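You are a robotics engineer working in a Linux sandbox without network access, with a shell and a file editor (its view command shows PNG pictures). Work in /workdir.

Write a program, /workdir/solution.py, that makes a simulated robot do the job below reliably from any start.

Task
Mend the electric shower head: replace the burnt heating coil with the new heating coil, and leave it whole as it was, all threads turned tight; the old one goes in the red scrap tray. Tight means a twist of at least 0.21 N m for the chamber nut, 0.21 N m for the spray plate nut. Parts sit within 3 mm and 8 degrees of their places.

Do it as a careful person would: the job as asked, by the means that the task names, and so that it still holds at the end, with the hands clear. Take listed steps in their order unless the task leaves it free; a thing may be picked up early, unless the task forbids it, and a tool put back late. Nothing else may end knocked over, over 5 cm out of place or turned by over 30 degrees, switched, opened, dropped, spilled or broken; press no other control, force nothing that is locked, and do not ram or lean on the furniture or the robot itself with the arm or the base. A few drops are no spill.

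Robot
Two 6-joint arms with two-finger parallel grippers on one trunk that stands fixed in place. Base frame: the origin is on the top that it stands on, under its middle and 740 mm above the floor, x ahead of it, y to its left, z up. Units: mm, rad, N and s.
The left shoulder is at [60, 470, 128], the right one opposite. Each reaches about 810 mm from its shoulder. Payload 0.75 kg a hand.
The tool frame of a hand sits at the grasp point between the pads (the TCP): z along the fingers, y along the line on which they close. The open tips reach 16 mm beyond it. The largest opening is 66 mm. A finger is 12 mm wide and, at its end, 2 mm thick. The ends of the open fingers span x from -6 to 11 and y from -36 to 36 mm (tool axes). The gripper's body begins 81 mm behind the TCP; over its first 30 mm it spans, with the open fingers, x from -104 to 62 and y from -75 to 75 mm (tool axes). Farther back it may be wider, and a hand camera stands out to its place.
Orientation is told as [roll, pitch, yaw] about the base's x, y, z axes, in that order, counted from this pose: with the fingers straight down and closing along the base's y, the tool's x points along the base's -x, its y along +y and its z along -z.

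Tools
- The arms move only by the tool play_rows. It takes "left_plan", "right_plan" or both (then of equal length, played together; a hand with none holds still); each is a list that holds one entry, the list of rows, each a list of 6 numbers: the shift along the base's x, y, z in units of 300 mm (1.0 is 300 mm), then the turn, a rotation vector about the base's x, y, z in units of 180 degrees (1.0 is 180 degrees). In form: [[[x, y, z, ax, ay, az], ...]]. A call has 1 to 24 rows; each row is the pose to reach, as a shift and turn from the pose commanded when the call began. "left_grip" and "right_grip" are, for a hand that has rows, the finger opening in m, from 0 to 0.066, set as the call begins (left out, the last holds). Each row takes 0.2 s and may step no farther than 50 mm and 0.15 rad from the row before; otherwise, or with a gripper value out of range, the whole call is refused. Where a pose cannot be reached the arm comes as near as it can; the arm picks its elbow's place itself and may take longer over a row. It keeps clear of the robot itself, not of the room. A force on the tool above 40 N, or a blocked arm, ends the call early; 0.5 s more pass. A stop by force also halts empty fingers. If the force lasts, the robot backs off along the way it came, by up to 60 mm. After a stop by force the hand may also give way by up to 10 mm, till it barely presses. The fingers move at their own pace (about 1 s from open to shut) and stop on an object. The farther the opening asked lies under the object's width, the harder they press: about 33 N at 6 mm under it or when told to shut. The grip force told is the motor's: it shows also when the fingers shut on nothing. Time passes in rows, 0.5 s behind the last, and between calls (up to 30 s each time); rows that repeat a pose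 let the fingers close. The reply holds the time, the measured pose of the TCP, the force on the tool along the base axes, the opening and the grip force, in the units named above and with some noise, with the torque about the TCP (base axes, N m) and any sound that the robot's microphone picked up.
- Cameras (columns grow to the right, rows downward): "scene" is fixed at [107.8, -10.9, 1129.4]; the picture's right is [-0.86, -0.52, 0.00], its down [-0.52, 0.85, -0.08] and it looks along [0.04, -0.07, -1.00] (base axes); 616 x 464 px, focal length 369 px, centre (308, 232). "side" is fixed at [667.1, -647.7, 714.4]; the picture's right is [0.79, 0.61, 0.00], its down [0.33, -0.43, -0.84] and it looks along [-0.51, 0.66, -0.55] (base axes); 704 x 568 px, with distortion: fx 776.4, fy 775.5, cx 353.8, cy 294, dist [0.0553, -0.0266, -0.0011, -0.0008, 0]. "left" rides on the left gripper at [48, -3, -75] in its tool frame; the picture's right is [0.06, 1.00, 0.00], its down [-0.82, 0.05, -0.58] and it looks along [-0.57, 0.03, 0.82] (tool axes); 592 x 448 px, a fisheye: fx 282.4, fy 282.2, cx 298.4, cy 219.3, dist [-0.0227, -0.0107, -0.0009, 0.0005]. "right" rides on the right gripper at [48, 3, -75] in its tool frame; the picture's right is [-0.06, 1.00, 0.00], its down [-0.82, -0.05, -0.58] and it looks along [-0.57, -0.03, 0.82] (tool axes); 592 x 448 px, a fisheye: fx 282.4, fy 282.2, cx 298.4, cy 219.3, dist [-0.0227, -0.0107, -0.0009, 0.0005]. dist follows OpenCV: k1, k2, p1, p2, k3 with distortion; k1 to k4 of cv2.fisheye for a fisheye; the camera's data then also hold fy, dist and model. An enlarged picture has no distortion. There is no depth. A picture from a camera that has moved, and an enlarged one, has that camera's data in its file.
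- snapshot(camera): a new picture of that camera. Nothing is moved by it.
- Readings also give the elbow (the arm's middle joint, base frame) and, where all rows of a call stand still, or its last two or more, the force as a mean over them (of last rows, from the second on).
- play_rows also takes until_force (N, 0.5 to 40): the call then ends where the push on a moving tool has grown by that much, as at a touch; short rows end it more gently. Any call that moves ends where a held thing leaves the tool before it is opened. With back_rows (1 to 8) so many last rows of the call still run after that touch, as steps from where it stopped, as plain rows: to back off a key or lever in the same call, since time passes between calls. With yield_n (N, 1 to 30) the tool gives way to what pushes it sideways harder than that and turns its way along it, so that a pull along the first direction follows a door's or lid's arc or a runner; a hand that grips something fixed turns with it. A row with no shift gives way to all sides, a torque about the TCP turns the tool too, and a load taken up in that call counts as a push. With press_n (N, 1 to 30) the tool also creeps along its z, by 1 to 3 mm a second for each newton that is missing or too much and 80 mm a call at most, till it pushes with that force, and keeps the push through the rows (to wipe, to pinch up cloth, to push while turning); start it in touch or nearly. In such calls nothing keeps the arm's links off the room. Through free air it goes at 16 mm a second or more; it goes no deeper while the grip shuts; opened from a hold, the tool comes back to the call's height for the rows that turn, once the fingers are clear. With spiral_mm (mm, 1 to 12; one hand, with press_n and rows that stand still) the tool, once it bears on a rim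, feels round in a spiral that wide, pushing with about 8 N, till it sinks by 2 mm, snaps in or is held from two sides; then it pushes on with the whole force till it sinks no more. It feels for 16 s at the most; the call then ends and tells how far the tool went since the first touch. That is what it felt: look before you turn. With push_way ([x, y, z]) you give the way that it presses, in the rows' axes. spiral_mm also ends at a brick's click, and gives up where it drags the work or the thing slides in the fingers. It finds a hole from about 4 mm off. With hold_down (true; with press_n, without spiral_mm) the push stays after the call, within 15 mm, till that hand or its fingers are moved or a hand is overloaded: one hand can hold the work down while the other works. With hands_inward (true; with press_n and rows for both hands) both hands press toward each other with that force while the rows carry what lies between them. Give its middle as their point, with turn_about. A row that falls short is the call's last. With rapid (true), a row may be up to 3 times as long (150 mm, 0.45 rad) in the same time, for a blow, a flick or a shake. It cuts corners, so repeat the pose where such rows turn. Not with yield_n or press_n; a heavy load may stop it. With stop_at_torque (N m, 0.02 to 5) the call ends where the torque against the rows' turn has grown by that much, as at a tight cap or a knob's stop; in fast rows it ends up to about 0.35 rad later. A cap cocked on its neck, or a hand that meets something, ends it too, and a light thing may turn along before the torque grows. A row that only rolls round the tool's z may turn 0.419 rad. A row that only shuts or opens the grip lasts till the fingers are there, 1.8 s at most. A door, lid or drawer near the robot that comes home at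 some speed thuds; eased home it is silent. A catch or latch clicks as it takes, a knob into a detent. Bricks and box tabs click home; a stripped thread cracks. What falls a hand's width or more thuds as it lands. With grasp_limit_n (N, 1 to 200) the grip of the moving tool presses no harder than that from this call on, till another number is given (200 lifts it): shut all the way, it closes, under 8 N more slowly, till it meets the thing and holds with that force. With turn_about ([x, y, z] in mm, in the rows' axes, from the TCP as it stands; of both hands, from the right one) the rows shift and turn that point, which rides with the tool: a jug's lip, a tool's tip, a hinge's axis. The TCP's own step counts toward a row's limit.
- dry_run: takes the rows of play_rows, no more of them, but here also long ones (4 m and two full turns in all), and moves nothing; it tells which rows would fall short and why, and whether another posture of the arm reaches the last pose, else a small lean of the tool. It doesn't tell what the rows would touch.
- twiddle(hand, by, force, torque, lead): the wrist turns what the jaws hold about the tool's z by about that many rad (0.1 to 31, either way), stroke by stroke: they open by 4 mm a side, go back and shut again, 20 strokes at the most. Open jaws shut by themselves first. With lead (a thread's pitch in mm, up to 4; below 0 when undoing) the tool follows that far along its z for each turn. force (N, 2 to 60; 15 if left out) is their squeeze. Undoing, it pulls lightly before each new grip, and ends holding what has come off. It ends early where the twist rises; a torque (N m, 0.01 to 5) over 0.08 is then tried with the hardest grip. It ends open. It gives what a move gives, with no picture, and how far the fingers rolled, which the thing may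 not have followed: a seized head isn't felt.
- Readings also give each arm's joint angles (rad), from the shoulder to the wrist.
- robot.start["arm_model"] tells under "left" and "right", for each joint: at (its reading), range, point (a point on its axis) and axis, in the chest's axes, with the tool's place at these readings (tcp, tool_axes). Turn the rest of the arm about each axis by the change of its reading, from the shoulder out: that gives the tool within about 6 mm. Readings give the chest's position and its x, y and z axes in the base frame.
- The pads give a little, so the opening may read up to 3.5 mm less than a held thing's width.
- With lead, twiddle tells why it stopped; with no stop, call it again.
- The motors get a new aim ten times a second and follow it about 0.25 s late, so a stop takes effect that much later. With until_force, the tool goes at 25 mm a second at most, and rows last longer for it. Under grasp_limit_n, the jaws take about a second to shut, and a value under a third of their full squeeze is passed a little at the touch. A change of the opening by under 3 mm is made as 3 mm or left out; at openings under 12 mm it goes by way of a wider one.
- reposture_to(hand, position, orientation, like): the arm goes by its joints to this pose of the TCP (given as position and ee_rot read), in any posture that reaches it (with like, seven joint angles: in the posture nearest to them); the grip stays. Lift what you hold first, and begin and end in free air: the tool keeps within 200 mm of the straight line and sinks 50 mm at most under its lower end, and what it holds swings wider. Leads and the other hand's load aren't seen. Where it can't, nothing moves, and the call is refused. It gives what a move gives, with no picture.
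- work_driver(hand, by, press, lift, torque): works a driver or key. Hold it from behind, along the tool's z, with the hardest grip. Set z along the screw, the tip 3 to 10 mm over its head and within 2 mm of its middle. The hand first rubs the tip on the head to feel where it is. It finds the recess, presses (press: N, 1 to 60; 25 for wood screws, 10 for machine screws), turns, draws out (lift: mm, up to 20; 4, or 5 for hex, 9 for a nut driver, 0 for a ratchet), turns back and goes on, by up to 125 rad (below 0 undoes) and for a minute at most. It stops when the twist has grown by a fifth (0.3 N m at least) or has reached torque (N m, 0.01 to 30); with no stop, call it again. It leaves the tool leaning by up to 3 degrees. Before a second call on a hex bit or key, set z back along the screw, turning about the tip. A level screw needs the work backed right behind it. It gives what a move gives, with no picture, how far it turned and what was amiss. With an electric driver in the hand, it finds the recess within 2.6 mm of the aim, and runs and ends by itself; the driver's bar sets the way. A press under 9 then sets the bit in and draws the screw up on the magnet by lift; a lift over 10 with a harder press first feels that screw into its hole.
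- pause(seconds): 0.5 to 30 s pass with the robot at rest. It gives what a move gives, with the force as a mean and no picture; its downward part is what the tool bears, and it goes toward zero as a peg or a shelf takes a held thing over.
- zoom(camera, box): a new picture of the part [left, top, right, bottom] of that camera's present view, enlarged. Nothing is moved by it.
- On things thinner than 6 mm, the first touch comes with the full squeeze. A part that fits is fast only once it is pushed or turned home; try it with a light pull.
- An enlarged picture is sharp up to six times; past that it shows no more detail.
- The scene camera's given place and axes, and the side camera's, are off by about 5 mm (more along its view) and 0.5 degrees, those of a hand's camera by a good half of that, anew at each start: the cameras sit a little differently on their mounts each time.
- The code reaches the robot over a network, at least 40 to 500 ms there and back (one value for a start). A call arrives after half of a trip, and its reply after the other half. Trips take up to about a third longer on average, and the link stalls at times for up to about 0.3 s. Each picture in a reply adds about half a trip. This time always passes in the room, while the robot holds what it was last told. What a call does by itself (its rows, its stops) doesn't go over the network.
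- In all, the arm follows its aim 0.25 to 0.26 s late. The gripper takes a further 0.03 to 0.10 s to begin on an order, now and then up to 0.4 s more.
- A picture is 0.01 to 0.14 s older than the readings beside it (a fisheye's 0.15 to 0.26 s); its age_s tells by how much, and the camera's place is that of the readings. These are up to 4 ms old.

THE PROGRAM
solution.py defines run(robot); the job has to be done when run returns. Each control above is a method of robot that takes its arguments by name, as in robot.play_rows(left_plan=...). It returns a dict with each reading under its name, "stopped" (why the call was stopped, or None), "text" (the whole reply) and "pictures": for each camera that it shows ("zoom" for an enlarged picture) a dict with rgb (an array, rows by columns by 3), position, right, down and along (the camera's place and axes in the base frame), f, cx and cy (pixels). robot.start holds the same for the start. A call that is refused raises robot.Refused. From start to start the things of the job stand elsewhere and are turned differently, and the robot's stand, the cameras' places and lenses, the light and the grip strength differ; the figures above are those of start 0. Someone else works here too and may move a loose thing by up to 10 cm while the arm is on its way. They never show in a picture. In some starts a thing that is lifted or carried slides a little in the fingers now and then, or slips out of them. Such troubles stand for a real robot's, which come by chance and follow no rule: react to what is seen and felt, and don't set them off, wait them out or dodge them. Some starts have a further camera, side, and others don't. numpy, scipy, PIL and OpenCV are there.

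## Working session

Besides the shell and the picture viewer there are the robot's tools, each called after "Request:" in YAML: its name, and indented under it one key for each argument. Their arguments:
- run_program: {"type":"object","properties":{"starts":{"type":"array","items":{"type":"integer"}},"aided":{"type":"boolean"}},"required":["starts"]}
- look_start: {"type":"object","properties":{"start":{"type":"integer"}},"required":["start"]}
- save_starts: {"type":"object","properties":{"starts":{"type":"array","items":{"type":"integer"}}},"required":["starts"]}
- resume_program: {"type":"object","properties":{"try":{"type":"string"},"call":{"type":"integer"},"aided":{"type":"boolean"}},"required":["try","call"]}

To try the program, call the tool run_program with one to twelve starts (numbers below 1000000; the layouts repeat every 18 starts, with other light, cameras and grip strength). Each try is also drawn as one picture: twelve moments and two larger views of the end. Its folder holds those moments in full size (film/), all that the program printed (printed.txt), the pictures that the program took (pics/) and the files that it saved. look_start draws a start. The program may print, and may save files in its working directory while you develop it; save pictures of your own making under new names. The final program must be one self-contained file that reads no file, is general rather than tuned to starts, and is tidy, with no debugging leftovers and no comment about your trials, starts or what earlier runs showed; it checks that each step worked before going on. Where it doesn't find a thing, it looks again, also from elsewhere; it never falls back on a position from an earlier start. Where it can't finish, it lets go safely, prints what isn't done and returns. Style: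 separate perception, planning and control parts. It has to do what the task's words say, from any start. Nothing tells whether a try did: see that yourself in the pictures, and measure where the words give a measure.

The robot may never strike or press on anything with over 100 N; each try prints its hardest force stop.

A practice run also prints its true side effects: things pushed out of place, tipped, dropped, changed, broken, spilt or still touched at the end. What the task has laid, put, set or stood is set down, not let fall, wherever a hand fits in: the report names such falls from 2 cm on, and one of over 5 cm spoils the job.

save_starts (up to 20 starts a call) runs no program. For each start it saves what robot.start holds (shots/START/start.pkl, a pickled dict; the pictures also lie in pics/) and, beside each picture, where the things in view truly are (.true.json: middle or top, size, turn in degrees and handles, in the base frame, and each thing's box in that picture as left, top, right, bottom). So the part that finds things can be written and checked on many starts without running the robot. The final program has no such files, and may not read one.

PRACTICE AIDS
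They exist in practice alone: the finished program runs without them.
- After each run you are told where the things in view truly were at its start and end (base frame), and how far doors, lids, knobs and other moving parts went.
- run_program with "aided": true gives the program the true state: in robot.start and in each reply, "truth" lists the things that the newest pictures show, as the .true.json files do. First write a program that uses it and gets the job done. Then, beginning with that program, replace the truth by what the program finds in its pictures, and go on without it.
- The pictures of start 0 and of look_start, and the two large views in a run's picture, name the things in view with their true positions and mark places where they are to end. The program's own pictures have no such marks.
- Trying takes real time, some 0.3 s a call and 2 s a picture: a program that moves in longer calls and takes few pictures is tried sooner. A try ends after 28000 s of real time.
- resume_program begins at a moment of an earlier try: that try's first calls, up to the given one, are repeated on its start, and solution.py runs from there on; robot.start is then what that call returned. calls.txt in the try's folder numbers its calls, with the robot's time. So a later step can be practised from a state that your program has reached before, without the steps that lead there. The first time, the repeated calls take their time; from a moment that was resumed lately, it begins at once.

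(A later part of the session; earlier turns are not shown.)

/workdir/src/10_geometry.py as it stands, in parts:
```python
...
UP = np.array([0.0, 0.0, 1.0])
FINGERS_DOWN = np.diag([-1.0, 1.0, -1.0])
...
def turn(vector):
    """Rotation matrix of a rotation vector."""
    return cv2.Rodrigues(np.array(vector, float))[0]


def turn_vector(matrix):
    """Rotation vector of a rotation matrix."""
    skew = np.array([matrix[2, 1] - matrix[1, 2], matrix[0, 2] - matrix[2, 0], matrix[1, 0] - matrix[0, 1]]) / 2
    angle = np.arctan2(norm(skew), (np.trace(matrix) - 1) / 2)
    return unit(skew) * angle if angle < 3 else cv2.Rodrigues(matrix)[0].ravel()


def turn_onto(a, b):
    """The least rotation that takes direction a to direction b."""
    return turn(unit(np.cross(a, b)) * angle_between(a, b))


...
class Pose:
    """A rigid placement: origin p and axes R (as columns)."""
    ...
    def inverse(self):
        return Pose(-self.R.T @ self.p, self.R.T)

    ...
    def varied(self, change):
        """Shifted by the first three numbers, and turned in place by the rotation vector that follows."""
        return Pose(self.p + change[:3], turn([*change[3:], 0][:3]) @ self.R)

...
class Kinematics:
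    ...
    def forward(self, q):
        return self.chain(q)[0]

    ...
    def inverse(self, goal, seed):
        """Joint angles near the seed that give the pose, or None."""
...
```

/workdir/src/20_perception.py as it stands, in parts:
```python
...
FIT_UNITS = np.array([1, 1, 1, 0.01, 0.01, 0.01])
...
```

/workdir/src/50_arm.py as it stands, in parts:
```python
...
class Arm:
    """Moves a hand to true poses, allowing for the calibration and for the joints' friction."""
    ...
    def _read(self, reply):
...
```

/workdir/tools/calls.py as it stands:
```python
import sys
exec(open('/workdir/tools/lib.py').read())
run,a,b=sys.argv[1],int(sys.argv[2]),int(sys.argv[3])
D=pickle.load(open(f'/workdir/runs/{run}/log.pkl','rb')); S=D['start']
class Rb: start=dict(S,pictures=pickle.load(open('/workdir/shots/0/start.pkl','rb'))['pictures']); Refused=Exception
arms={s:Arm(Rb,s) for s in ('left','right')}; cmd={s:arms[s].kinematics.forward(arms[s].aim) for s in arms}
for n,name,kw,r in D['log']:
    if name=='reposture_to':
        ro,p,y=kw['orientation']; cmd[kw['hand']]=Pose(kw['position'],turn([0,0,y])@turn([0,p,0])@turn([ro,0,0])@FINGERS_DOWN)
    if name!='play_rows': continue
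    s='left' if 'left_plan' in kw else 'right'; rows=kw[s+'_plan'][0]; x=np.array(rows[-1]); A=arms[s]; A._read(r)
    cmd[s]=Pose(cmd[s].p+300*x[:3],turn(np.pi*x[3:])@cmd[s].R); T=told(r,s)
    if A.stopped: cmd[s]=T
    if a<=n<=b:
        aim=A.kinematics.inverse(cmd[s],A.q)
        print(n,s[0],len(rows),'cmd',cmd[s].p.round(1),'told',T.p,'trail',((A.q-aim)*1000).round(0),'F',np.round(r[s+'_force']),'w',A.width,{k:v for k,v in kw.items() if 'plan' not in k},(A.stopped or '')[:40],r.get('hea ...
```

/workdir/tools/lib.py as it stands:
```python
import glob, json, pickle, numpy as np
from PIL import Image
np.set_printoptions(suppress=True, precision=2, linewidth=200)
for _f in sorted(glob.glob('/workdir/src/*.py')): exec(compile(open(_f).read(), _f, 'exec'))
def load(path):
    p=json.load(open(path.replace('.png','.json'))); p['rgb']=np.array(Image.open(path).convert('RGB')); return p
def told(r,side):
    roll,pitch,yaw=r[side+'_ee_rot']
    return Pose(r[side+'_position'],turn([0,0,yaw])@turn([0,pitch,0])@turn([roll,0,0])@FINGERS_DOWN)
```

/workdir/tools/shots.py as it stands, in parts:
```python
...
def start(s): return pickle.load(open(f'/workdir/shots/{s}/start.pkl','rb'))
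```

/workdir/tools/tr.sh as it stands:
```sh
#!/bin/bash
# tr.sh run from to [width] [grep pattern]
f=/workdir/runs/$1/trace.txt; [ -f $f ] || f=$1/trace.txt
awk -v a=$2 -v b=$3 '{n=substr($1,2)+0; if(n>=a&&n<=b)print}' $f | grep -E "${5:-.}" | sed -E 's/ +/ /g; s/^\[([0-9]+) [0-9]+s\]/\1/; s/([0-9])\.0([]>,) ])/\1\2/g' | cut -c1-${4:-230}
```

```bash
cd /workdir; grep -n -B3 -A1 "TROUBLE" runs/028_start5/trace.txt | cut -c1-250; n=$(grep -m1 "12 tighten the chamber nut" runs/028_start5/trace.txt | sed -E 's/^\[([0-9]+).*/\1/'); tools/tr.sh 028_start5 $((n-25)) $((n+110)) 250
```

```text
307-[484 998s] wind_back([161.8 12.9 90.5] 1.5) L@<163.6 13.4 97.5 y-169 t0.8> w44{body 156 13 0-128 y-102 t0}{nut 140 239 0-14 y-98 t0}{nut 156 14 72-84 y-82 t0}
308-[490 1005s] !clasp the left hand has missed its grip
309-[490 1005s] !turns_tight the left hand has missed its grip
310:[490 1005s] ##### TROUBLE the left hand has missed its grip
311-[490 1005s] >unload(L)
--
426-[658 1340s] wind_back([159.1 13.6 135.0] 1.5) L@<158.6 14.4 145.1 y-171 t1.0> w44{body 155 13 0-128 y-102 t0}{nut 155 14 116-130 y-106 t0}{nut 155 14 72-84 y-80 t0}
427-[663 1346s] !clasp the left hand has missed its grip
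428-[663 1346s] !turns_tight the left hand has missed its grip
429:[663 1346s] ##### TROUBLE the left hand has missed its grip
430-[663 1346s] >unload(L)
407 find_part(view spray plate <161.8 13.3 116 y0 t0> 12) {plate 198 331 0-26 y-157 t0}
407 find_part(view spreader bowl <161.8 13.3 101 y0 t0> 12) {bowl 37 264 0-55 y153 t0}
407 find_part(view body <161.8 13.3 52 y0 t0> 12) = <162 12.8 52 y-0 t0.2> {body 158 13 0-128 y-102 t0}
407 find_tip(view [162 12.8 128]) = [161.8 13.3 128] {body 158 13 0-128 y-102 t0}
411 find_part(view chamber nut <86.8 162 9.7 y0 t0> 18 4 0.005) = <86.8 162.2 9.9 y-0 t0.1> {nut 84 163 0-12 y-98 t0}
412 can_reach(L <86.8 162.2 48.9 y95 t0> <86.8 162.2 16.9 y95 t0>) = True
414 reach(L <86.8 162.2 48.9 y95 t0> <86.8 162.2 16.9 y95 t0>) miss [0.3 0 -0.4]
416 clasp(L 30 25) L@<86.9 162.9 16.4 y95 t0.7> w31 {body 158 13 0-128 y-102 t0}
417 >thread_on(L)
420 find_part(view chamber nut <161.5 12.8 154.1 y8 t0.8> 7 4 0.01) = <161.9 13.6 156.2 y8 t1.5> {nut 158 13 144-156 y-90 t1}
424 peck from [162.1 13.2 132.8] to [162.1 13.4 121.1] goal [161.8 13.3 121] {nut 158 13 121-133 y-90 t0} {body 158 13 0-128 y-102 t0}
428 peck from [162 13.6 85.9] to [161.5 13.4 78.2] goal [161.8 13.3 76] {nut 158 13 78-90 y-90 t0} {body 158 13 0-128 y-102 t0}
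429 let_go(L) L@<161.1 13.8 93.1 y102 t0.3> w66
429 thread_on L@<161.1 13.8 93.1 y102 t0.3> w66
432 find_part(view spray plate <161.8 13.3 116 y0 t0> 12) {plate 198 331 0-26 y-157 t0}
432 find_part(view spreader bowl <161.8 13.3 101 y0 t0> 12) {bowl 37 264 0-55 y153 t0}
432 find_part(view body <161.8 13.3 52 y0 t0> 12) = <161.9 12.7 52.2 y-0 t0.2> {body 158 13 0-128 y-102 t0}
432 find_tip(view [161.9 12.6 128]) = [161.7 12.9 128] {body 158 13 0-128 y-102 t0}
432 find_part(view chamber nut <161.7 12.9 85.5 y0 t0> 6 4) = <161.8 13.4 89.6 y-0 t0.1> {nut 158 13 77-89 y-90 t0}
432 ===== 12 tighten the chamber nut
433 find_part(view spray plate <161.7 12.9 116 y0 t0> 12) {plate 198 331 0-26 y-157 t0}
433 find_part(view spreader bowl <161.7 12.9 101 y0 t0> 12) {bowl 37 264 0-55 y153 t0}
433 find_part(view body <161.7 12.9 52 y0 t0> 12) = <161.9 12.7 52.2 y-0 t0.1> {body 158 13 0-128 y-102 t0}
433 find_tip(view [161.9 12.7 128]) = [161.7 13 128] {body 158 13 0-128 y-102 t0}
433 find_part(view chamber nut <161.7 13 85.5 y0 t0> 6 4) = <161.8 13.4 89.8 y0 t0.1> {nut 158 13 77-89 y-90 t0}
435 find_part(view chamber nut <161.8 13.4 89.8 y0 t0.1> 5 4 0.005) = <161.9 12.5 90.3 y-0 t0.1> {nut 158 13 77-89 y-90 t0}
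441 reach(L <161.8 12.9 90.5 y-97 t0> across=0.6) miss [-0.1 0.6 -0.4]
443 clasp(L 30) L@<161.4 13.6 90 y-97 t0.2> w30 {body 158 13 0-128 y-102 t0}
444 bear_down(L 5) = True L@<161.4 13.6 90.1 y-97 t0.1> w30 f[-0.7 3.9 3.6] pop{body 158 13 0-128 y-102 t0}
445 stroke True L@<161.3 13.3 89 y-62 t0.3> w30 q6 -2.84 tw -0.07 {body 158 13 0-128 y-102 t0}
448 wind_back([161.8 12.9 90.5] 2.85) L@<162.7 13.1 90.5 y-96 t1.3> w44{body 158 13 0-128 y-102 t0}{nut 140 239 0-14 y-98 t0}{nut 158 13 77-88 y-57 t0}
450 clasp(L 30) L@<161.7 12.9 90.4 y-96 t1.3> w30 {body 158 13 0-128 y-102 t0}
451 bear_down(L 5) = True L@<161.7 13 90.4 y-96 t1.3> w30 f[-0.3 1.5 8.5] pop{body 158 13 0-128 y-102 t0}
452 stroke True L@<161.5 12.7 88.8 y-63 t1.5> w30 q6 -2.84 tw 0.02 {body 158 13 0-128 y-102 t0}
455 wind_back([161.8 12.9 90.5] 2.85) L@<161.5 13.1 88.7 y-97 t0.5> w44{body 158 13 0-128 y-102 t0}{nut 140 239 0-14 y-98 t0}{nut 158 13 76-87 y-26 t0}
457 clasp(L 30) L@<161.4 13.7 89 y-97 t0.5> w30 {body 158 13 0-128 y-102 t0}
458 stroke True L@<159.8 14.4 88.8 y-63 t0.5> w30 q6 -2.84 tw 0.00 {body 157 13 0-129 y-102 t0}
460 wind_back([161.8 12.9 90.5] 2.85) L@<161.7 12.7 90.6 y-96 t0.1> w44{body 157 13 0-128 y-102 t0}{nut 140 239 0-14 y-98 t0}{nut 156 14 75-86 y9 t0}
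462 clasp(L 30) L@<159.7 11.5 90.4 y-97 t0.3> w30 {body 157 13 0-128 y-102 t0}
463 stroke True L@<161 11.2 89.8 y-62 t0.2> w30 q6 -2.84 tw 0.00 {body 157 13 0-129 y-102 t0}
466 wind_back([161.8 12.9 90.5] 2.85) L@<161.1 13.3 89.6 y-96 t0.5> w44{body 157 13 0-128 y-102 t0}{nut 140 239 0-14 y-98 t0}{nut 156 13 74-86 y45 t0}
468 clasp(L 30) L@<160.1 13.6 87.8 y-96 t0.4> w30 {body 157 13 0-129 y-102 t0}
469 stroke True L@<160.5 14 87.4 y-63 t0.5> w30 q6 -2.84 tw -0.01 {body 157 13 0-129 y-102 t0}
472 wind_back([161.8 12.9 90.5] 2.85) L@<162.3 12.2 91.7 y-96 t0.1> w44{body 157 13 0-128 y-102 t0}{nut 140 239 0-14 y-98 t0}{nut 157 14 73-85 y80 t0}
474 clasp(L 30) L@<160.3 13.3 90.2 y-96 t0.3> w30 {body 157 13 0-128 y-102 t0}
475 stroke True L@<159.7 13.6 89.6 y-62 t0.2> w30 q6 -2.84 tw -0.03 {body 156 14 0-128 y-102 t0}
477 wind_back([161.8 12.9 90.5] 2.85) L@<161.7 13 90.4 y-96 t0.2> w44{body 156 13 0-128 y-102 t0}{nut 140 239 0-14 y-98 t0}{nut 156 14 73-84 y115 t0}
479 clasp(L 30) L@<159.2 12.4 90.4 y-97 t0.4> w30 {body 156 13 0-128 y-102 t0}
480 <play_rows> stopped in row 16 (left hand): the torque grew by the amount asked
480 stroke False L@<160.1 14.4 89.9 y63 t0.4> w30 q6 -0.65 tw 0.37 {body 156 13 0-129 y-102 t0}
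484 wind_back([161.8 12.9 90.5] 1.5) L@<163.6 13.4 97.5 y-169 t0.8> w44{body 156 13 0-128 y-102 t0}{nut 140 239 0-14 y-98 t0}{nut 156 14 72-84 y-82 t0}
490 !clasp the left hand has missed its grip
490 !turns_tight the left hand has missed its grip
490 ##### TROUBLE the left hand has missed its grip
490 >unload(L)
490 unload
491 let_go(L) L@<164 14.1 98.3 y179 t0.7> w66
493 restate_aim(L) L@<166 14.8 192.2 y179 t0.2> w66
495 >unload(R)
495 unload
496 let_go(R) R@<139.6 -78.3 36.9 y-102 t119.9> w66
499 ===== 12 tighten the chamber nut
499 let_go(L) L@<297.3 467.9 320.9 y179 t0.8> w66
502 find_part(view spray plate <161.7 13 116 y0 t0> 25) {plate 198 331 0-26 y-157 t0}
502 find_part(view spreader bowl <161.7 13 101 y0 t0> 25) {bowl 37 264 0-55 y153 t0}
502 find_part(view body <161.7 13 52 y0 t0> 25) = <159.7 14.9 51.8 y-0 t0.1> {body 156 13 0-128 y-102 t0}
503 find_pipe((view) [159.7 14.8 0]) = -1.78 {body 156 13 0-128 y-102 t0}
508 reach(R <139.7 -79.1 36 y-102 t120> across=1.5 height=2 tries=3) miss [-1.2 0 -0.8]
508 reach_from_side(R <139.7 -79.1 36 y-102 t120>) q[1.4 0.2 2.6 -0 -0.6 0]
510 clasp(R 26) R@<139.4 -79.8 34.8 y-102 t120.6> w26 {body 156 13 0-128 y-102 t0}
514 find_part(view spray plate <159.7 14.8 116 y0 t0> 12) {plate 198 331 0-26 y-157 t0}
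514 find_part(view spreader bowl <159.7 14.8 101 y0 t0> 12) {bowl 37 264 0-55 y153 t0}
514 find_part(view body <159.7 14.8 52 y0 t0> 12) = <160.3 13.6 52 y-0 t0.1> {body 156 13 0-128 y-102 t0}
514 find_tip(view [160.3 13.6 128]) = [160.2 14.2 128] {body 156 13 0-128 y-102 t0}
514 find_part(view chamber nut <160.2 14.2 85.5 y0 t0> 6 4) = <160.1 14.4 84.1 y-0 t0> {nut 156 14 72-84 y-83 t0}
516 find_part(view chamber nut <160.1 14.4 84.1 y-0 t0> 5 4 0.005) = <160.1 13.2 85 y-0 t0> {nut 156 14 72-84 y-83 t0}
518 reach(L <160.1 13.8 90.5 y-96 t0> across=0.6) miss [-0.1 -0.4 -0.5]
520 clasp(L 30) L@<159.8 13.1 90.2 y-96 t0.5> w31 {body 156 13 0-129 y-102 t0}
521 bear_down(L 5) = True L@<159.8 13.2 90.2 y-96 t0.5> w31 f[-0.6 1.3 9.2] pop{body 156 13 0-129 y-102 t0}
522 <play_rows> stopped in row 2 (left hand): the torque grew by the amount asked
522 stroke False L@<159.2 13.2 89.3 y-98 t0.5> w31 q6 2.83 tw 0.14 {body 156 14 0-129 y-102 t0}
526 wind_back([160.1 13.8 90.5] 1.5) L@<159.2 13.3 94.7 y-173 t1.3> w44{body 156 14 0-128 y-102 t0}{nut 140 239 0-14 y-98 t0}{nut 156 14 72-84 y-75 t0}
532 clasp(L 30) L@<159 13.7 95.7 y177 t1.3> w30 {body 156 13 0-128 y-102 t0}
536 turns_tight(chamber nut [160.1 13.8 90.5]) = True 0 -4 3 -2 15 29 38 2{nut 156 14 72-84 y-81 t0}{body 156 14 0-128 y-102 t0}
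537 let_go(L) L@<159 13.9 96.2 y170 t1.3> w66
539 restate_aim(L) L@<155.4 12.7 189 y171 t0.7> w66
542 find_part(view spray plate <160.2 14.2 116 y0 t0> 12) {plate 198 331 0-26 y-157 t0}
542 find_part(view spreader bowl <160.2 14.2 101 y0 t0> 12) {bowl 37 264 0-55 y153 t0}
542 find_part(view body <160.2 14.2 52 y0 t0> 12) = <159.8 13.7 52 y-0 t0.1> {body 156 14 0-128 y-102 t0}
542 find_tip(view [159.8 13.7 128]) = [159.6 14.1 128] {body 156 14 0-128 y-102 t0}
542 find_part(view chamber nut <159.6 14.1 85.5 y0 t0> 6 4) = <159.6 14.5 84.2 y-0 t0.1> {nut 156 14 72-84 y-81 t0}
542 ===== 13 put the spreader bowl back
```

```bash
cd /workdir && python3 tools/calls.py 028_start5 477 490 | cut -c1-200;  python3 tools/calls.py 028_start5 520 537 | cut -c1-200; python3 - <<'E'
import pickle
D=pickle.load(open('runs/028_start5/log.pkl','rb'))
for n,name,kw,r in D['log']:
    if n in (480,522): print(r['text'][:700])
E
```

```text
477 l 5 cmd [162.6   8.3  96.9] told [160.   11.4  90.7] trail [-4.  7.  9.  0.  4.  3.] F [-1.  1. -0.] w 43.8 {}  
478 l 1 cmd [162.6   8.3  96.9] told [157.5  10.8  90.6] trail [-9.  7. 11. -2.  1.  1.] F [-3.  2.  2.] w 29.6 {'grasp_limit_n': 200.0, 'left_grip': 0.0}  
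479 l 2 cmd [162.6   8.3  96.9] told [157.5  10.8  90.6] trail [-9.  7. 11. -2.  1.  1.] F [-2.  3.  2.] w 29.6 {}  
480 l 24 cmd [158.4  12.8  90.2] told [158.4  12.8  90.2] trail [0. 0. 0. 0. 0. 0.] F [-1.  6. -3.] w 29.6 {'stop_at_torque': 0.1} stopped in row 16 (left hand): the torqu 
481 l 1 cmd [158.4  12.8  90.2] told [158.4  12.8  90.1] trail [-0. -1.  2.  0. -2. 40.] F [ 1. -3. -0.] w 43.5 {'left_grip': 0.044}  
482 l 10 cmd [158.6  12.8  90.2] told [158.5  13.4  92.5] trail [ -8.  15. -31.  18.  45.  47.] F [-2.  9. -1.] w 43.5 {'left_grip': 0.044}  
483 l 5 cmd [161.2  10.6 106.3] told [159.5  12.1  97.2] trail [-12.  40. -32.  22.  49.  62.] F [-1. -2. -3.] w 43.5 {}  
484 l 5 cmd [163.2  12.8 104.6] told [162.   11.7  97.8] trail [-11.  41. -43.  19.  51.  61.] F [  2. -11.  -1.] w 43.5 {}  
485 l 2 cmd [163.2  12.8 104.6] told [161.6  12.2  97.2] trail [-12.  40. -38.  21.  47.  62.] F [  2. -11.   1.] w 43.5 {}  
486 l 2 cmd [163.2  12.8 104.6] told [162.3  12.2  97.2] trail [-11.  40. -39.  21.  48.  65.] F [ 2. -6. -1.] w 43.5 {}  
487 l 2 cmd [163.2  12.8 104.6] told [162.3  12.3  97.6] trail [-11.  40. -39.  20.  49.  64.] F [  2. -11.  -0.] w 43.5 {}  
488 l 2 cmd [163.2  12.8 104.6] told [162.3  12.6  97.1] trail [-11.  38. -36.  21.  45.  67.] F [  2. -12.  -0.] w 43.5 {}  
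489 l 1 cmd [163.2  12.8 104.6] told [161.7  11.6  99.4] trail [-11.  36. -40.  18.  46.  57.] F [-1. -6.  0.] w 5.2 {'grasp_limit_n': 200.0, 'left_grip': 0.0}  
490 l 2 cmd [163.2  12.8 104.6] told [161.7  11.6  99.4] trail [-11.  36. -40.  18.  46.  57.] F [-0. -6.  0.] w 5.2 {}  
520 l 2 cmd [159.8   9.1  96.9] told [158.1  11.5  90.5] trail [-2.  9.  8. -3.  0.  3.] F [-1.  4.  0.] w 31.0 {}  
521 l 3 cmd [159.2  12.4  90.2] told [158.1  11.6  90.5] trail [-1.  3. -5. -3.  5.  3.] F [-1.  1.  9.] w 31.0 {}  
522 l 24 cmd [157.5  11.6  89.6] told [157.5  11.6  89.6] trail [0. 0. 0. 0. 0. 0.] F [-0.  4. -3.] w 31.0 {'stop_at_torque': 0.1} stopped in row 2 (left hand): the torque 
523 l 1 cmd [157.5  11.6  89.6] told [157.6  11.3  89.6] trail [ 0.  1. -1. -0. -0. 12.] F [-0. -3.  0.] w 43.8 {'left_grip': 0.044}  
524 l 8 cmd [157.5  11.4  89.6] told [156.6  12.2  91.9] trail [  7.   3. -13. -22.  22.   4.] F [-2. 10. -2.] w 43.8 {'left_grip': 0.044}  
525 l 5 cmd [157.7  10.8 100.9] told [157.9  10.3  92.9] trail [ 10.  33. -27. -25.  29. -12.] F [  3. -10.  -0.] w 43.8 {}  
526 l 5 cmd [155.7  12.5 101.8] told [157.5  11.8  94.8] trail [ 14.  33. -29. -25.  30. -13.] F [  2. -12.  -0.] w 43.8 {}  
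527 l 2 cmd [155.7  12.5 101.8] told [157.5  11.9  95. ] trail [ 14.  32. -29. -25.  31.  -1.] F [ 2. -6. -2.] w 43.8 {}  
528 l 2 cmd [155.7  12.5 101.8] told [157.5  11.9  95.2] trail [ 14.  31. -28. -25.  29.  -1.] F [ 1. -5. -2.] w 43.8 {}  
529 l 2 cmd [155.7  12.5 101.8] told [157.4  12.   95.6] trail [ 13.  31. -29. -25.  32.  -1.] F [  2. -10.  -2.] w 43.8 {}  
530 l 2 cmd [155.7  12.5 101.8] told [157.4  12.1  95.8] trail [ 14.  30. -29. -26.  32.   2.] F [ 1. -6. -1.] w 43.8 {}  
531 l 1 cmd [155.7  12.5 101.8] told [157.4  12.2  95.8] trail [ 14.  30. -29. -26.  32.  -2.] F [ 1. -6.  1.] w 29.6 {'grasp_limit_n': 200.0, 'left_grip': 0.0}  
532 l 2 cmd [155.7  12.5 101.8] told [157.3  12.2  95.8] trail [ 14.  30. -28. -26.  32.  -1.] F [ 2. -6. -1.] w 29.6 {}  
533 l 2 cmd [155.7  12.5 101.8] told [157.3  12.3  95.8] trail [ 14.  29. -28. -26.  31.  19.] F [ 1. -8. -1.] w 29.6 {}  
534 l 2 cmd [155.7  12.5 101.8] told [157.3  12.4  95.8] trail [ 14.  29. -26. -26.  30.  33.] F [ 1. -8.  0.] w 29.6 {}  
535 l 2 cmd [155.7  12.5 101.8] told [157.5  12.4  95.9] trail [ 13.  29. -28. -24.  32.  45.] F [-1.  0. -2.] w 29.6 {}  
536 l 1 cmd [155.7  12.5 101.8] told [157.4  12.5  96. ] trail [ 14.  29. -28. -26.  33.  -3.] F [ 1. -5.  0.] w 29.6 {}  
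537 l 1 cmd [155.7  12.5 101.8] told [157.3  12.4  96.3] trail [ 14.  29. -29. -26.  34.  -3.] F [ 1. -5. -2.] w 65.5 {'left_grip': 0.066}  
time_s: 991.0
left_position: [158.4, 12.8, 90.2]
left_ee_rot: [0.023, 0.023, -2.028]
left_force: [-0.6, 5.9, -2.6]
left_ft_torque: [-0.28, 0.06, -0.38]
left_width: 29.6
left_gripper_force: 32.5
left_joint angles: [1.374, 0.436, 0.0, 1.422, -0.033, 1.288, -0.646]
left_elbow: [96.0, 292.9, 375.1]
right_position: [144.4, -81.9, 32.9]
right_ee_rot: [-0.04, -1.016, 1.4]
right_force: [0.7, -1.0, 2.1]
right_ft_torque: [-0.22, 0.13, 0.41]
right_width: 26.4
right_gripper_force: 33.5
right_joint angles: [1.36, 0.168, 0.0, 2.567, 0.009, -0.609, -0.03]
right_elbow: [83.0, -362.9, 414.0]
left joints allow a turn about the tool's z of: [2.443, -3.665]
chest position: [-0.2, -0.0, 128.0]
chest axes: [[1.0,
time_s: 1077.5
left_position: [157.5, 11.6, 89.6]
left_ee_rot: [-0.03, -0.017, 1.447]
left_force: [-0.1, 3.7, -2.6]
left_ft_torque: [-0.01, -0.04, -0.14]
left_width: 31.0
left_gripper_force: 33.1
left_joint angles: [1.375, 0.442, 0.0, 1.415, -0.035, 1.292, 2.831]
left_elbow: [94.8, 291.0, 373.9]
right_position: [143.2, -83.0, 31.4]
right_ee_rot: [-0.035, -1.005, 1.4]
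right_force: [0.8, -0.2, 2.4]
right_ft_torque: [-0.33, 0.07, 0.12]
right_width: 26.4
right_gripper_force: 33.4
right_joint angles: [1.358, 0.168, 0.0, 2.567, -0.002, -0.6, -0.021]
right_elbow: [83.1, -364.2, 414.0]
left joints allow a turn about the tool's z of: [5.76, -0.175]
chest position: [-0.2, -0.0, 128.0]
chest axes: [[1.
```

```bash
cd /workdir && cat > tools/t_stop.py <<'E'
import sys
exec(open('/workdir/tools/lib.py').read())
for run in sys.argv[1:]:
    D=pickle.load(open(f'/workdir/runs/{run}/log.pkl','rb')); S=D['start']
    class Rb: start=dict(S,pictures=pickle.load(open('/workdir/shots/0/start.pkl','rb'))['pictures']); Refused=Exception
    arms={s:Arm(Rb,s) for s in ('left','right')}; cmd={s:[arms[s].kinematics.forward(arms[s].aim)]*3 for s in arms}; since=99
    for n,name,kw,r in D['log']:
        if name=='reposture_to':
            ro,p,y=kw['orientation']; cmd[kw['hand']]=[Pose(kw['position'],turn([0,0,y])@turn([0,p,0])@turn([ro,0,0])@FINGERS_DOWN)]*3
        if name!='play_rows': continue
        s='left' if 'left_plan' in kw else 'right'; rows=kw[s+'_plan'][0]; x=np.array(rows[-1]); A=arms[s]; A._read(r); T=told(r,s); since+=1
        if 'torque grew' in A.stopped:
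            c=cmd[s][0]; k=int(A.stopped.split('row ')[1].split()[0]); y=np.array(rows[k-1]); R=turn(np.pi*y[3:])@c.R
            print(run,n,'row',k,'row roll - measured %.3f'%(turn_vector(R@T.R.T)@UP),'tw %.2f'%A.twist, 'cmd-told',(c.p-T.p).round(1))
            cmd[s]=[Pose(c.p,turn_onto(T.axis,c.axis)@T.R),Pose(c.p,T.R),Pose(T.p,turn_onto(T.axis,c.axis)@T.R)]; since=0
        elif A.stopped: cmd[s]=[T]*3
        else: cmd[s]=[Pose(c.p+300*x[:3],turn(np.pi*x[3:])@c.R) for c in cmd[s]]
        if since in (1,2,3,4,7): print('   ',since,*[((A.q-A.kinematics.inverse(c,A.q))*1000).round(0) for c in cmd[s]])
E
python3 tools/t_stop.py 028_start5 028_start16 | cut -c1-200
```

```text
028_start5 480 row 16 row roll - measured -0.298 tw 0.37 cmd-told [ 4.2 -4.5  6.7]
    1 [-7.  7. 11. -0.  9. 47.] [ -7. -12.  43.   1. -32.  48.] [  0.  18. -30.  -1.  39.  39.]
    2 [-4. -8. 28. -7. -8. 39.] [-14.   3.  10.  18.  15.  55.] [  3.   4. -14.  -7.  22.  30.]
    3 [-9. 15. 29. -2. -5. 54.] [-19.  27.  10.  22.  19.  70.] [ -2.  28. -14.  -3.  25.  45.]
    4 [-8. 18. 18. -5. -4. 53.] [-18.  29.  -1.  20.  21.  69.] [ -1.  30. -25.  -5.  26.  44.]
    7 [-6. 18. 17. -6. -0. 54.] [-17.  27.   3.  21.  19.  72.] [  1.  31. -25.  -7.  30.  45.]
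028_start5 522 row 2 row roll - measured -0.453 tw 0.14 cmd-told [1.7 0.8 0.6]
    1 [-3.  5. -5. -2.  3. 14.] [-4.  3. -2. -0. -1. 16.] [ 1.  3. -4. -2.  4. 10.]
    2 [  2.   7. -17. -19.  25.   9.] [  4.   5. -14. -22.  21.   8.] [  6.   5. -16. -19.  26.   5.]
    3 [  5.  37. -30. -22.  32.  -6.] [  6.  35. -28. -25.  28.  -8.] [  9.  35. -29. -22.  33. -10.]
    4 [  9.  36. -33. -22.  33.  -7.] [ 10.  35. -30. -25.  29.  -9.] [ 13.  34. -32. -23.  34. -11.]
    7 [  8.  34. -33. -22.  34.   5.] [  9.  33. -30. -24.  31.   3.] [ 12.  32. -32. -22.  35.   1.]
028_start5 654 row 18 row roll - measured -0.413 tw 0.25 cmd-told [-1.4 -3.5 12.6]
    1 [ 4. 18. 15.  2. -2. 22.] [  4.  -5.  50.   1. -46.  22.] [ -1.  22. -35.   2.  43.  25.]
    2 [  4.  -4.  43.  -5. -29.  21.] [-4. 14. 15. 14.  6. 30.] [-0.  1. -8. -5. 17. 22.]
    3 [  3.  22.  37.  -2. -27.  24.] [-5. 41.  7. 17. 10. 33.] [ -1.  29. -17.  -2.  20.  26.]
    4 [  1.  19.  35.  -2. -28.  26.] [-7. 38.  6. 17.  8. 35.] [ -4.  26. -19.  -2.  19.  28.]
    7 [  3.  20.  31.  -5. -22.  26.] [-7. 37.  6. 17. 10. 37.] [ -2.  28. -22.  -5.  25.  27.]
028_start5 695 row 2 row roll - measured -0.407 tw 0.16 cmd-told [ 2.2  0.3 -0.7]
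    1 [-3. -2.  0. -4.  2. 18.] [-5. -1. -2.  1.  5. 20.] [ 1. -1.  2. -4. -0. 13.]
    2 [  3.   5. -17. -19.  26.  19.] [  2.   2. -13. -16.  21.  21.] [  8.   5. -16. -19.  24.  14.]
    3 [  4.   5. -17. -20.  25.  19.] [  2.   2. -13. -17.  20.  21.] [  8.   5. -16. -20.  23.  14.]
    4 [  3.   5. -18. -17.  27.  20.] [  1.   3. -14. -15.  21.  22.] [  7.   6. -17. -17.  25.  16.]
    7 [  3.   9. -25. -20.  36.  17.] [  2.   6. -20. -17.  30.  19.] [  8.  10. -24. -20.  34.  13.]
028_start16 462 row 3 row roll - measured -0.311 tw 0.02 cmd-told [1.8 1.1 2.3]
    1 [-4.  6. -3. -3.  2.  6.] [-4.  7. -5. -2.  4.  7.] [ 1.  2. -4. -3.  7.  1.]
    2 [ -0.   6.  -4. -13.   1.   2.] [ -1.   7.  -4. -11.   2.   3.] [  4.   1.  -4. -13.   5.  -2.]
    3 [  2.   9.   2. -14.   1.   2.] [  1.   9.   1. -13.   2.   3.] [  6.   4.   2. -14.   6.  -2.]
    4 [ -1.  10. -10. -15.   9.   5.] [ -2.  10. -11. -13.  10.   6.] [  3.   5. -11. -15.  14.   0.]
    7 [  1.   9.  -5. -17.   3.   3.] [  1.   9.  -5. -16.   4.   4.] [  6.   4.  -5. -17.   8.  -1.]
028_start16 533 row 9 row roll - measured -0.568 tw 0.51 cmd-told [1.6 0.7 7.1]
    1 [  1.  17.  -3. -11.  -4.  57.] [ -4.   8.  12.   0. -24.  66.] [  5.   9. -15. -12.  16.  53.]
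    2 [  2.  16.   0. -12.  -8.  52.] [ -4.   8.  12.   3. -24.  63.] [  6.   7. -12. -12.  12.  47.]
    3 [  1.   5.  12. -11. -11.  54.] [ -6.  -1.  24.   4. -25.  65.] [  4.  -3.   0. -12.   9.  50.]
    4 [  1.   9.   6. -12.  -5.  54.] [ -5.   2.  17.   4. -20.  65.] [  5.   1.  -6. -12.  14.  49.]
    7 [  0.  12.   1. -10.  -5.  63.] [ -5.   4.  14.   3. -22.  73.] [  4.   4. -11. -11.  15.  58.]
028_start16 712 row 16 row roll - measured -0.336 tw 0.20 cmd-told [ 2.4 -2.7 11.8]
    1 [-2. 17. 12. -3.  7. 20.] [ -4.  -5.  47.   0. -37.  22.] [  2.  22. -35.  -4.  49.  14.]
    2 [ -1.  -5.  41.  -8. -26.  21.] [-11.   9.  20.  16.   0.  34.] [ 3.  0. -7. -9. 16. 14.]
    3 [ -2.  -6.  42.  -9. -25.  24.] [-13.   8.  21.  16.   1.  37.] [ 2.  0. -8. -9. 18. 18.]
    4 [ -5.  16.  17.  -4. -11.  25.] [-15.  30.  -4.  21.  16.  38.] [ -1.  23. -32.  -4.  32.  18.]
    7 [ -1.  17.  30. -10. -20.  26.] [-13.  29.  14.  17.   1.  41.] [  3.  24. -19. -10.  22.  19.]
```

```bash
cd /workdir && cat > tools/t_stop.py <<'E'
import sys
exec(open('/workdir/tools/lib.py').read())
np.set_printoptions(suppress=True,precision=1,linewidth=200)
for run in sys.argv[1:]:
    D=pickle.load(open(f'/workdir/runs/{run}/log.pkl','rb')); S=D['start']
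    class Rb: start=dict(S,pictures=pickle.load(open('/workdir/shots/0/start.pkl','rb'))['pictures']); Refused=Exception
    arms={s:Arm(Rb,s) for s in ('left','right')}; cmd={s:arms[s].kinematics.forward(arms[s].aim) for s in arms}; L=D['log']
    for i,(n,name,kw,r) in enumerate(L):
        if name=='reposture_to':
            ro,p,y=kw['orientation']; cmd[kw['hand']]=Pose(kw['position'],turn([0,0,y])@turn([0,p,0])@turn([ro,0,0])@FINGERS_DOWN)
        if name!='play_rows': continue
        s='left' if 'left_plan' in kw else 'right'; rows=kw[s+'_plan'][0]; x=np.array(rows[-1]); A=arms[s]; A._read(r); T=told(r,s)
        if 'torque grew' in A.stopped:
            c=cmd[s]; tw=A.twist; seq=[]
            for m in L[i+1:i+8]:
                if m[1]!='play_rows' or s+'_plan' not in m[2] or m[3]['stopped']: break
                A._read(m[3]); seq.append((np.array(m[2][s+'_plan'][0][-1]),A.q))
            def f(v):
                C=T.varied(v); out=[]
                for k,(x,q) in enumerate(seq):
                    C=Pose(C.p+300*x[:3],turn(np.pi*x[3:])@C.R)
                    if k: out.append((q-A.kinematics.inverse(C,q)-A.SLACK.mean(0))/[2,10,8,2,4,4]*1000)
                return np.concatenate(out)
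            o=least_squares(f,np.zeros(6),x_scale=FIT_UNITS,diff_step=None); v=o.x
            print(run,n,'tw %.2f'%tw,'C-T',v[:3],v[3:]*1000,'| pre-T',c.p-T.p,turn_vector(turn_onto(T.axis,c.axis))[:2]*1000,'| T tilt',turn_vector(turn_onto(-UP,T.axis))[:2]*1000,'rms %.1f'%np.sqrt(np.mean(o.fun**2)))
            cmd[s]=T.varied(v)
        elif A.stopped: cmd[s]=T
        else: cmd[s]=Pose(cmd[s].p+300*x[:3],turn(np.pi*x[3:])@cmd[s].R)
E
python3 tools/t_stop.py 028_start5 028_start16 028_start7 028_start18| cut -c1-200
```

```text
028_start5 480 tw 0.37 C-T [-0.5 -3.3  4.6] [-27.5 -13.1  44.1] | pre-T [ 4.2 -4.5  6.7] [-28.5  -6.3] | T tilt [ 10.5 -30.8] rms 0.9
028_start5 522 tw 0.14 C-T [ 1.7 -3.4  4.6] [-23.4   7.8  14.9] | pre-T [1.7 0.8 0.6] [-2.6 -2.4] | T tilt [ 13.2 -31.9] rms 1.0
028_start5 654 tw 0.25 C-T [-1.2 -3.   5.1] [-29.7  -8.   25.7] | pre-T [-1.4 -3.5 12.6] [-30.7  -5.4] | T tilt [  2.4 -33.3] rms 0.8
028_start5 695 tw 0.16 C-T [ 0.2 -0.8 11.4] [-17.   -7.7  25.1] | pre-T [ 2.2  0.3 -0.7] [ 2.6 -3.8] | T tilt [ 13.4 -32.9] rms 0.5
028_start16 462 tw 0.02 C-T [-0.2 -2.6  8.8] [-18.3  -0.4   6.8] | pre-T [1.8 1.1 2.3] [ 1.6 -0.7] | T tilt [  8.  -40.4] rms 0.5
028_start16 533 tw 0.51 C-T [ 0.4 -1.9  8.3] [-20.4  -1.8  60.5] | pre-T [-0.3 -3.  13.6] [-24.6 -28.3] | T tilt [-18.  -24.7] rms 0.7
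028_start16 712 tw 0.20 C-T [-0.3 -2.4  8.7] [-21.1  -7.5  22. ] | pre-T [ 2.4 -2.7 11.8] [-29.3 -10.2] | T tilt [ -5.8 -39.8] rms 1.0
028_start7 475 tw 0.10 C-T [ 0.2  1.7 11. ] [22.3 -3.7 14.8] | pre-T [-0.   6.4  6.7] [32.7 -5.5] | T tilt [20.6  6.7] rms 0.7
028_start7 527 tw 0.11 C-T [-8.4  3.1  8.5] [13.4  5.9 36.4] | pre-T [-13.6   4.2  12.9] [12.4 27. ] | T tilt [44.6 -5.2] rms 0.5
028_start7 666 tw 0.15 C-T [1.4 2.7 4.5] [30.3  3.7 17.2] | pre-T [ 3.5  2.6 10.1] [29.2 -6. ] | T tilt [39.8  9.1] rms 0.8
028_start7 709 tw 0.13 C-T [0.8 2.  9.6] [16.6 -5.8 25.3] | pre-T [-3.1  1.   0.9] [2.3 2.4] | T tilt [29.4  7.2] rms 0.6
028_start18 474 tw 0.51 C-T [-0.2  3.5  4.4] [30.  -7.  65.1] | pre-T [ 1.8  1.5 16.7] [ 29.1 -10.1] | T tilt [35.4 13. ] rms 0.9
028_start18 516 tw 0.23 C-T [1.2 0.7 9. ] [12.6 -4.4 39.5] | pre-T [-1.2 -2.6  1.2] [-9.   4.5] | T tilt [40.2 13.7] rms 0.6
028_start18 661 tw 0.19 C-T [1.4 2.4 6.3] [27.5 -1.5 28.9] | pre-T [ 0.   2.3 10.2] [21.9 -8.8] | T tilt [24.3 17.7] rms 0.8
028_start18 702 tw 0.25 C-T [1.5 2.  5.1] [ 12.1 -12.2  33.5] | pre-T [-1.4 -0.4  0.8] [0.8 1.6] | T tilt [26.6 14.1] rms 0.8
```

```bash
cd /workdir && grep -l crack runs/028*/trace.txt; grep -h "heard" runs/028*/trace.txt | sed -E 's/^\[[^]]*\] +//' | sort | uniq -c | sort -rn | cut -c1-220 | head; n=$(grep -m1 "TROUBLE the chamber nut has slipped" runs/028_start8/trace.txt | sed -E 's/^\[([0-9]+).*/\1/'); tools/tr.sh 028_start8 $((n-12)) $((n+62)) 250
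```

```text
     10 <play_rows> ['heard: snap'] bear_down
     10 <play_rows> ['heard: pop'] bear_down
239 stroke True L@<157 9.3 90 y-93 t1.8> w30 q6 2.84 tw 0.08 {body 166 9 0-129 y-102 t0}
241 wind_back([158.9 7.3 90.5] -2.85) L@<158.4 7.4 89.8 y-59 t1.1> w44{body 166 9 0-129 y-102 t0}{nut 115 238 0-14 y158 t0}{nut 165 9 77-89 y-56 t0}
242 stroke True L@<156.7 7.3 90.3 y-94 t1.1> w30 q6 2.84 tw 0.02 {body 166 9 0-129 y-102 t0}
245 wind_back([158.9 7.3 90.5] 0) L@<160 7.3 91 y104 t0.9> w44{body 166 9 0-128 y-102 t0}{nut 115 238 0-14 y158 t0}{nut 165 9 78-89 y-92 t0}
248 reach(L <158.9 7.3 95.8 y104 t0>) miss [-0.3 -0.6 1.2]
250 clasp(L 30 25) L@<158.1 6.8 97.5 y103 t0.2> w31 {body 166 9 0-128 y-102 t0}
251 <play_rows> stopped in row 6 (left hand): the held thing left the tool comes_free
251 !comes_free the chamber nut has slipped out
251 ##### TROUBLE the chamber nut has slipped out
251 >unload(L)
251 unload
252 let_go(L) L@<158.5 6.4 116.8 y103 t0.2> w66
254 restate_aim(L) L@<158.8 4.9 200.1 y103 t1.7> w66
256 >unload(R)
256 unload
257 let_go(R) R@<140.4 -85 35.7 y-101 t119.7> w66
260 ===== 6 take off the chamber nut
260 let_go(L) L@<299.8 470.9 319.4 y180 t0.1> w66
263 find_part(view spray plate <158.6 7.4 116 y0 t0> 25) {plate 217 277 0-26 y-163 t0}
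263 find_part(view spreader bowl <158.6 7.4 101 y0 t0> 25) {bowl 15 194 0-55 y150 t0}
263 find_part(view body <158.6 7.4 52 y0 t0> 25) = <158.2 9.2 52.1 y0 t0.1> {body 166 9 0-128 y-102 t0}
264 find_pipe((view) [158.2 9.2 0]) = -1.76 {body 166 9 0-128 y-102 t0}
268 reach(R <139.9 -85 36 y-102 t120> across=1.5 height=2 tries=3) miss [-0.2 -0.5 -1.1]
268 reach_from_side(R <139.9 -85 36 y-102 t120>) q[1.3 0.2 2.6 0 -0.6 0]
270 clasp(R 26) R@<140.8 -85.7 34.9 y-101 t119.8> w26 {body 166 9 0-128 y-102 t0}
274 find_part(view chamber nut <157.7 6.3 11.5 y0 t0> 18 4 0.005) = <155.2 -10.6 17.1 y-0 t0> {nut 166 9 77-89 y-91 t0}
274 ===== 7 take off the chamber
276 find_part(view spray plate <158.2 9.2 116 y0 t0> 12) {plate 217 277 0-26 y-163 t0}
276 find_part(view spreader bowl <158.2 9.2 101 y0 t0> 12) {bowl 15 194 0-55 y150 t0}
276 find_part(view body <158.2 9.2 52 y0 t0> 12) = <157.3 7.2 52.2 y0 t0> {body 166 9 0-128 y-102 t0}
276 find_tip(view [157.3 7.2 128]) = [157.2 7.7 128] {body 166 9 0-128 y-102 t0}
276 find_part(view chamber <157.2 7.7 74 y0 t0> 6 4) = <157.3 7.3 71.9 y-0 t0.2> {chamber 166 9 22-72 y168 t0}
277 can_reach(L <157.3 7.3 105.9 y102 t0> <157.3 7.3 73.9 y102 t0>) = True
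279 reach(L <157.3 7.3 105.9 y102 t0> <157.3 7.3 73.9 y102 t0>) miss [0.5 0.3 -0.2]
281 clasp(L 48 20) L@<157.3 7 73.7 y102 t0.5> w48 {body 166 9 0-128 y-102 t0}
283 find_part(view body <157.2 7.7 52 y0 t0> 10) = <155.9 8.1 52.6 y0 t0.1> {body 165 9 0-128 y-102 t0}
283 comes_free(L) = True L@<155.4 7.9 85.1 y102 t1> w48{body 165 9 0-128 y-102 t0}
284 free_spot(L 25 [110 240 64] ..) = [162 160 0]
284 >set_down(L [162 160 0])
289 let_go(L) L@<161.8 159.7 49.2 y108 t0.1> w66
289 set_down L@<161.8 159.7 49.2 y108 t0.1> w66
292 find_part(view chamber <162 160 50 y0 t0> 18 4 0.005) = <161.4 159.2 50.4 y-0 t0.1> {chamber 168 160 0-50 y174 t0}
292 ===== 8 put the burnt coil in the scrap tray
296 find_part(view spray plate <157.2 7.7 116 y0 t0> 12) {plate 217 277 0-26 y-163 t0}
296 find_part(view spreader bowl <157.2 7.7 101 y0 t0> 12) {bowl 15 194 0-55 y150 t0}
296 find_part(view body <157.2 7.7 52 y0 t0> 12) = <156.3 7.3 52 y-0 t0.1> {body 165 9 0-128 y-102 t0}
296 find_tip(view [156.3 7.3 128]) = [156.2 7.7 128] {body 165 9 0-128 y-102 t0}
301 reach(L <155 13.6 117 y102 t98> across=1.5 height=2 tries=3) miss [0.3 0.9 -0.3]
301 reach_from_side(L <155 13.6 117 y102 t98>) q[-1.4 0.2 2.4 0 -0.9 -0]
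303 clasp(L 6) L@<155.1 14.7 116.4 y102 t97.9> w5 {body 165 9 0-128 y-102 t0}
304 let_go(R) R@<139.4 -86 34.9 y-100 t119.9> w66
310 find_part(view burnt coil <156.2 7.7 65 y0 t0> 10 0 0.005) = <157.1 8.2 64.3 y-0 t0.1> {burnt 165 10 25-65 y168 t0}
313 reach(R <157.1 8.2 62 y-101 t150> across=1 height=1.5) miss [-0.6 -0.4 -0.8]
```

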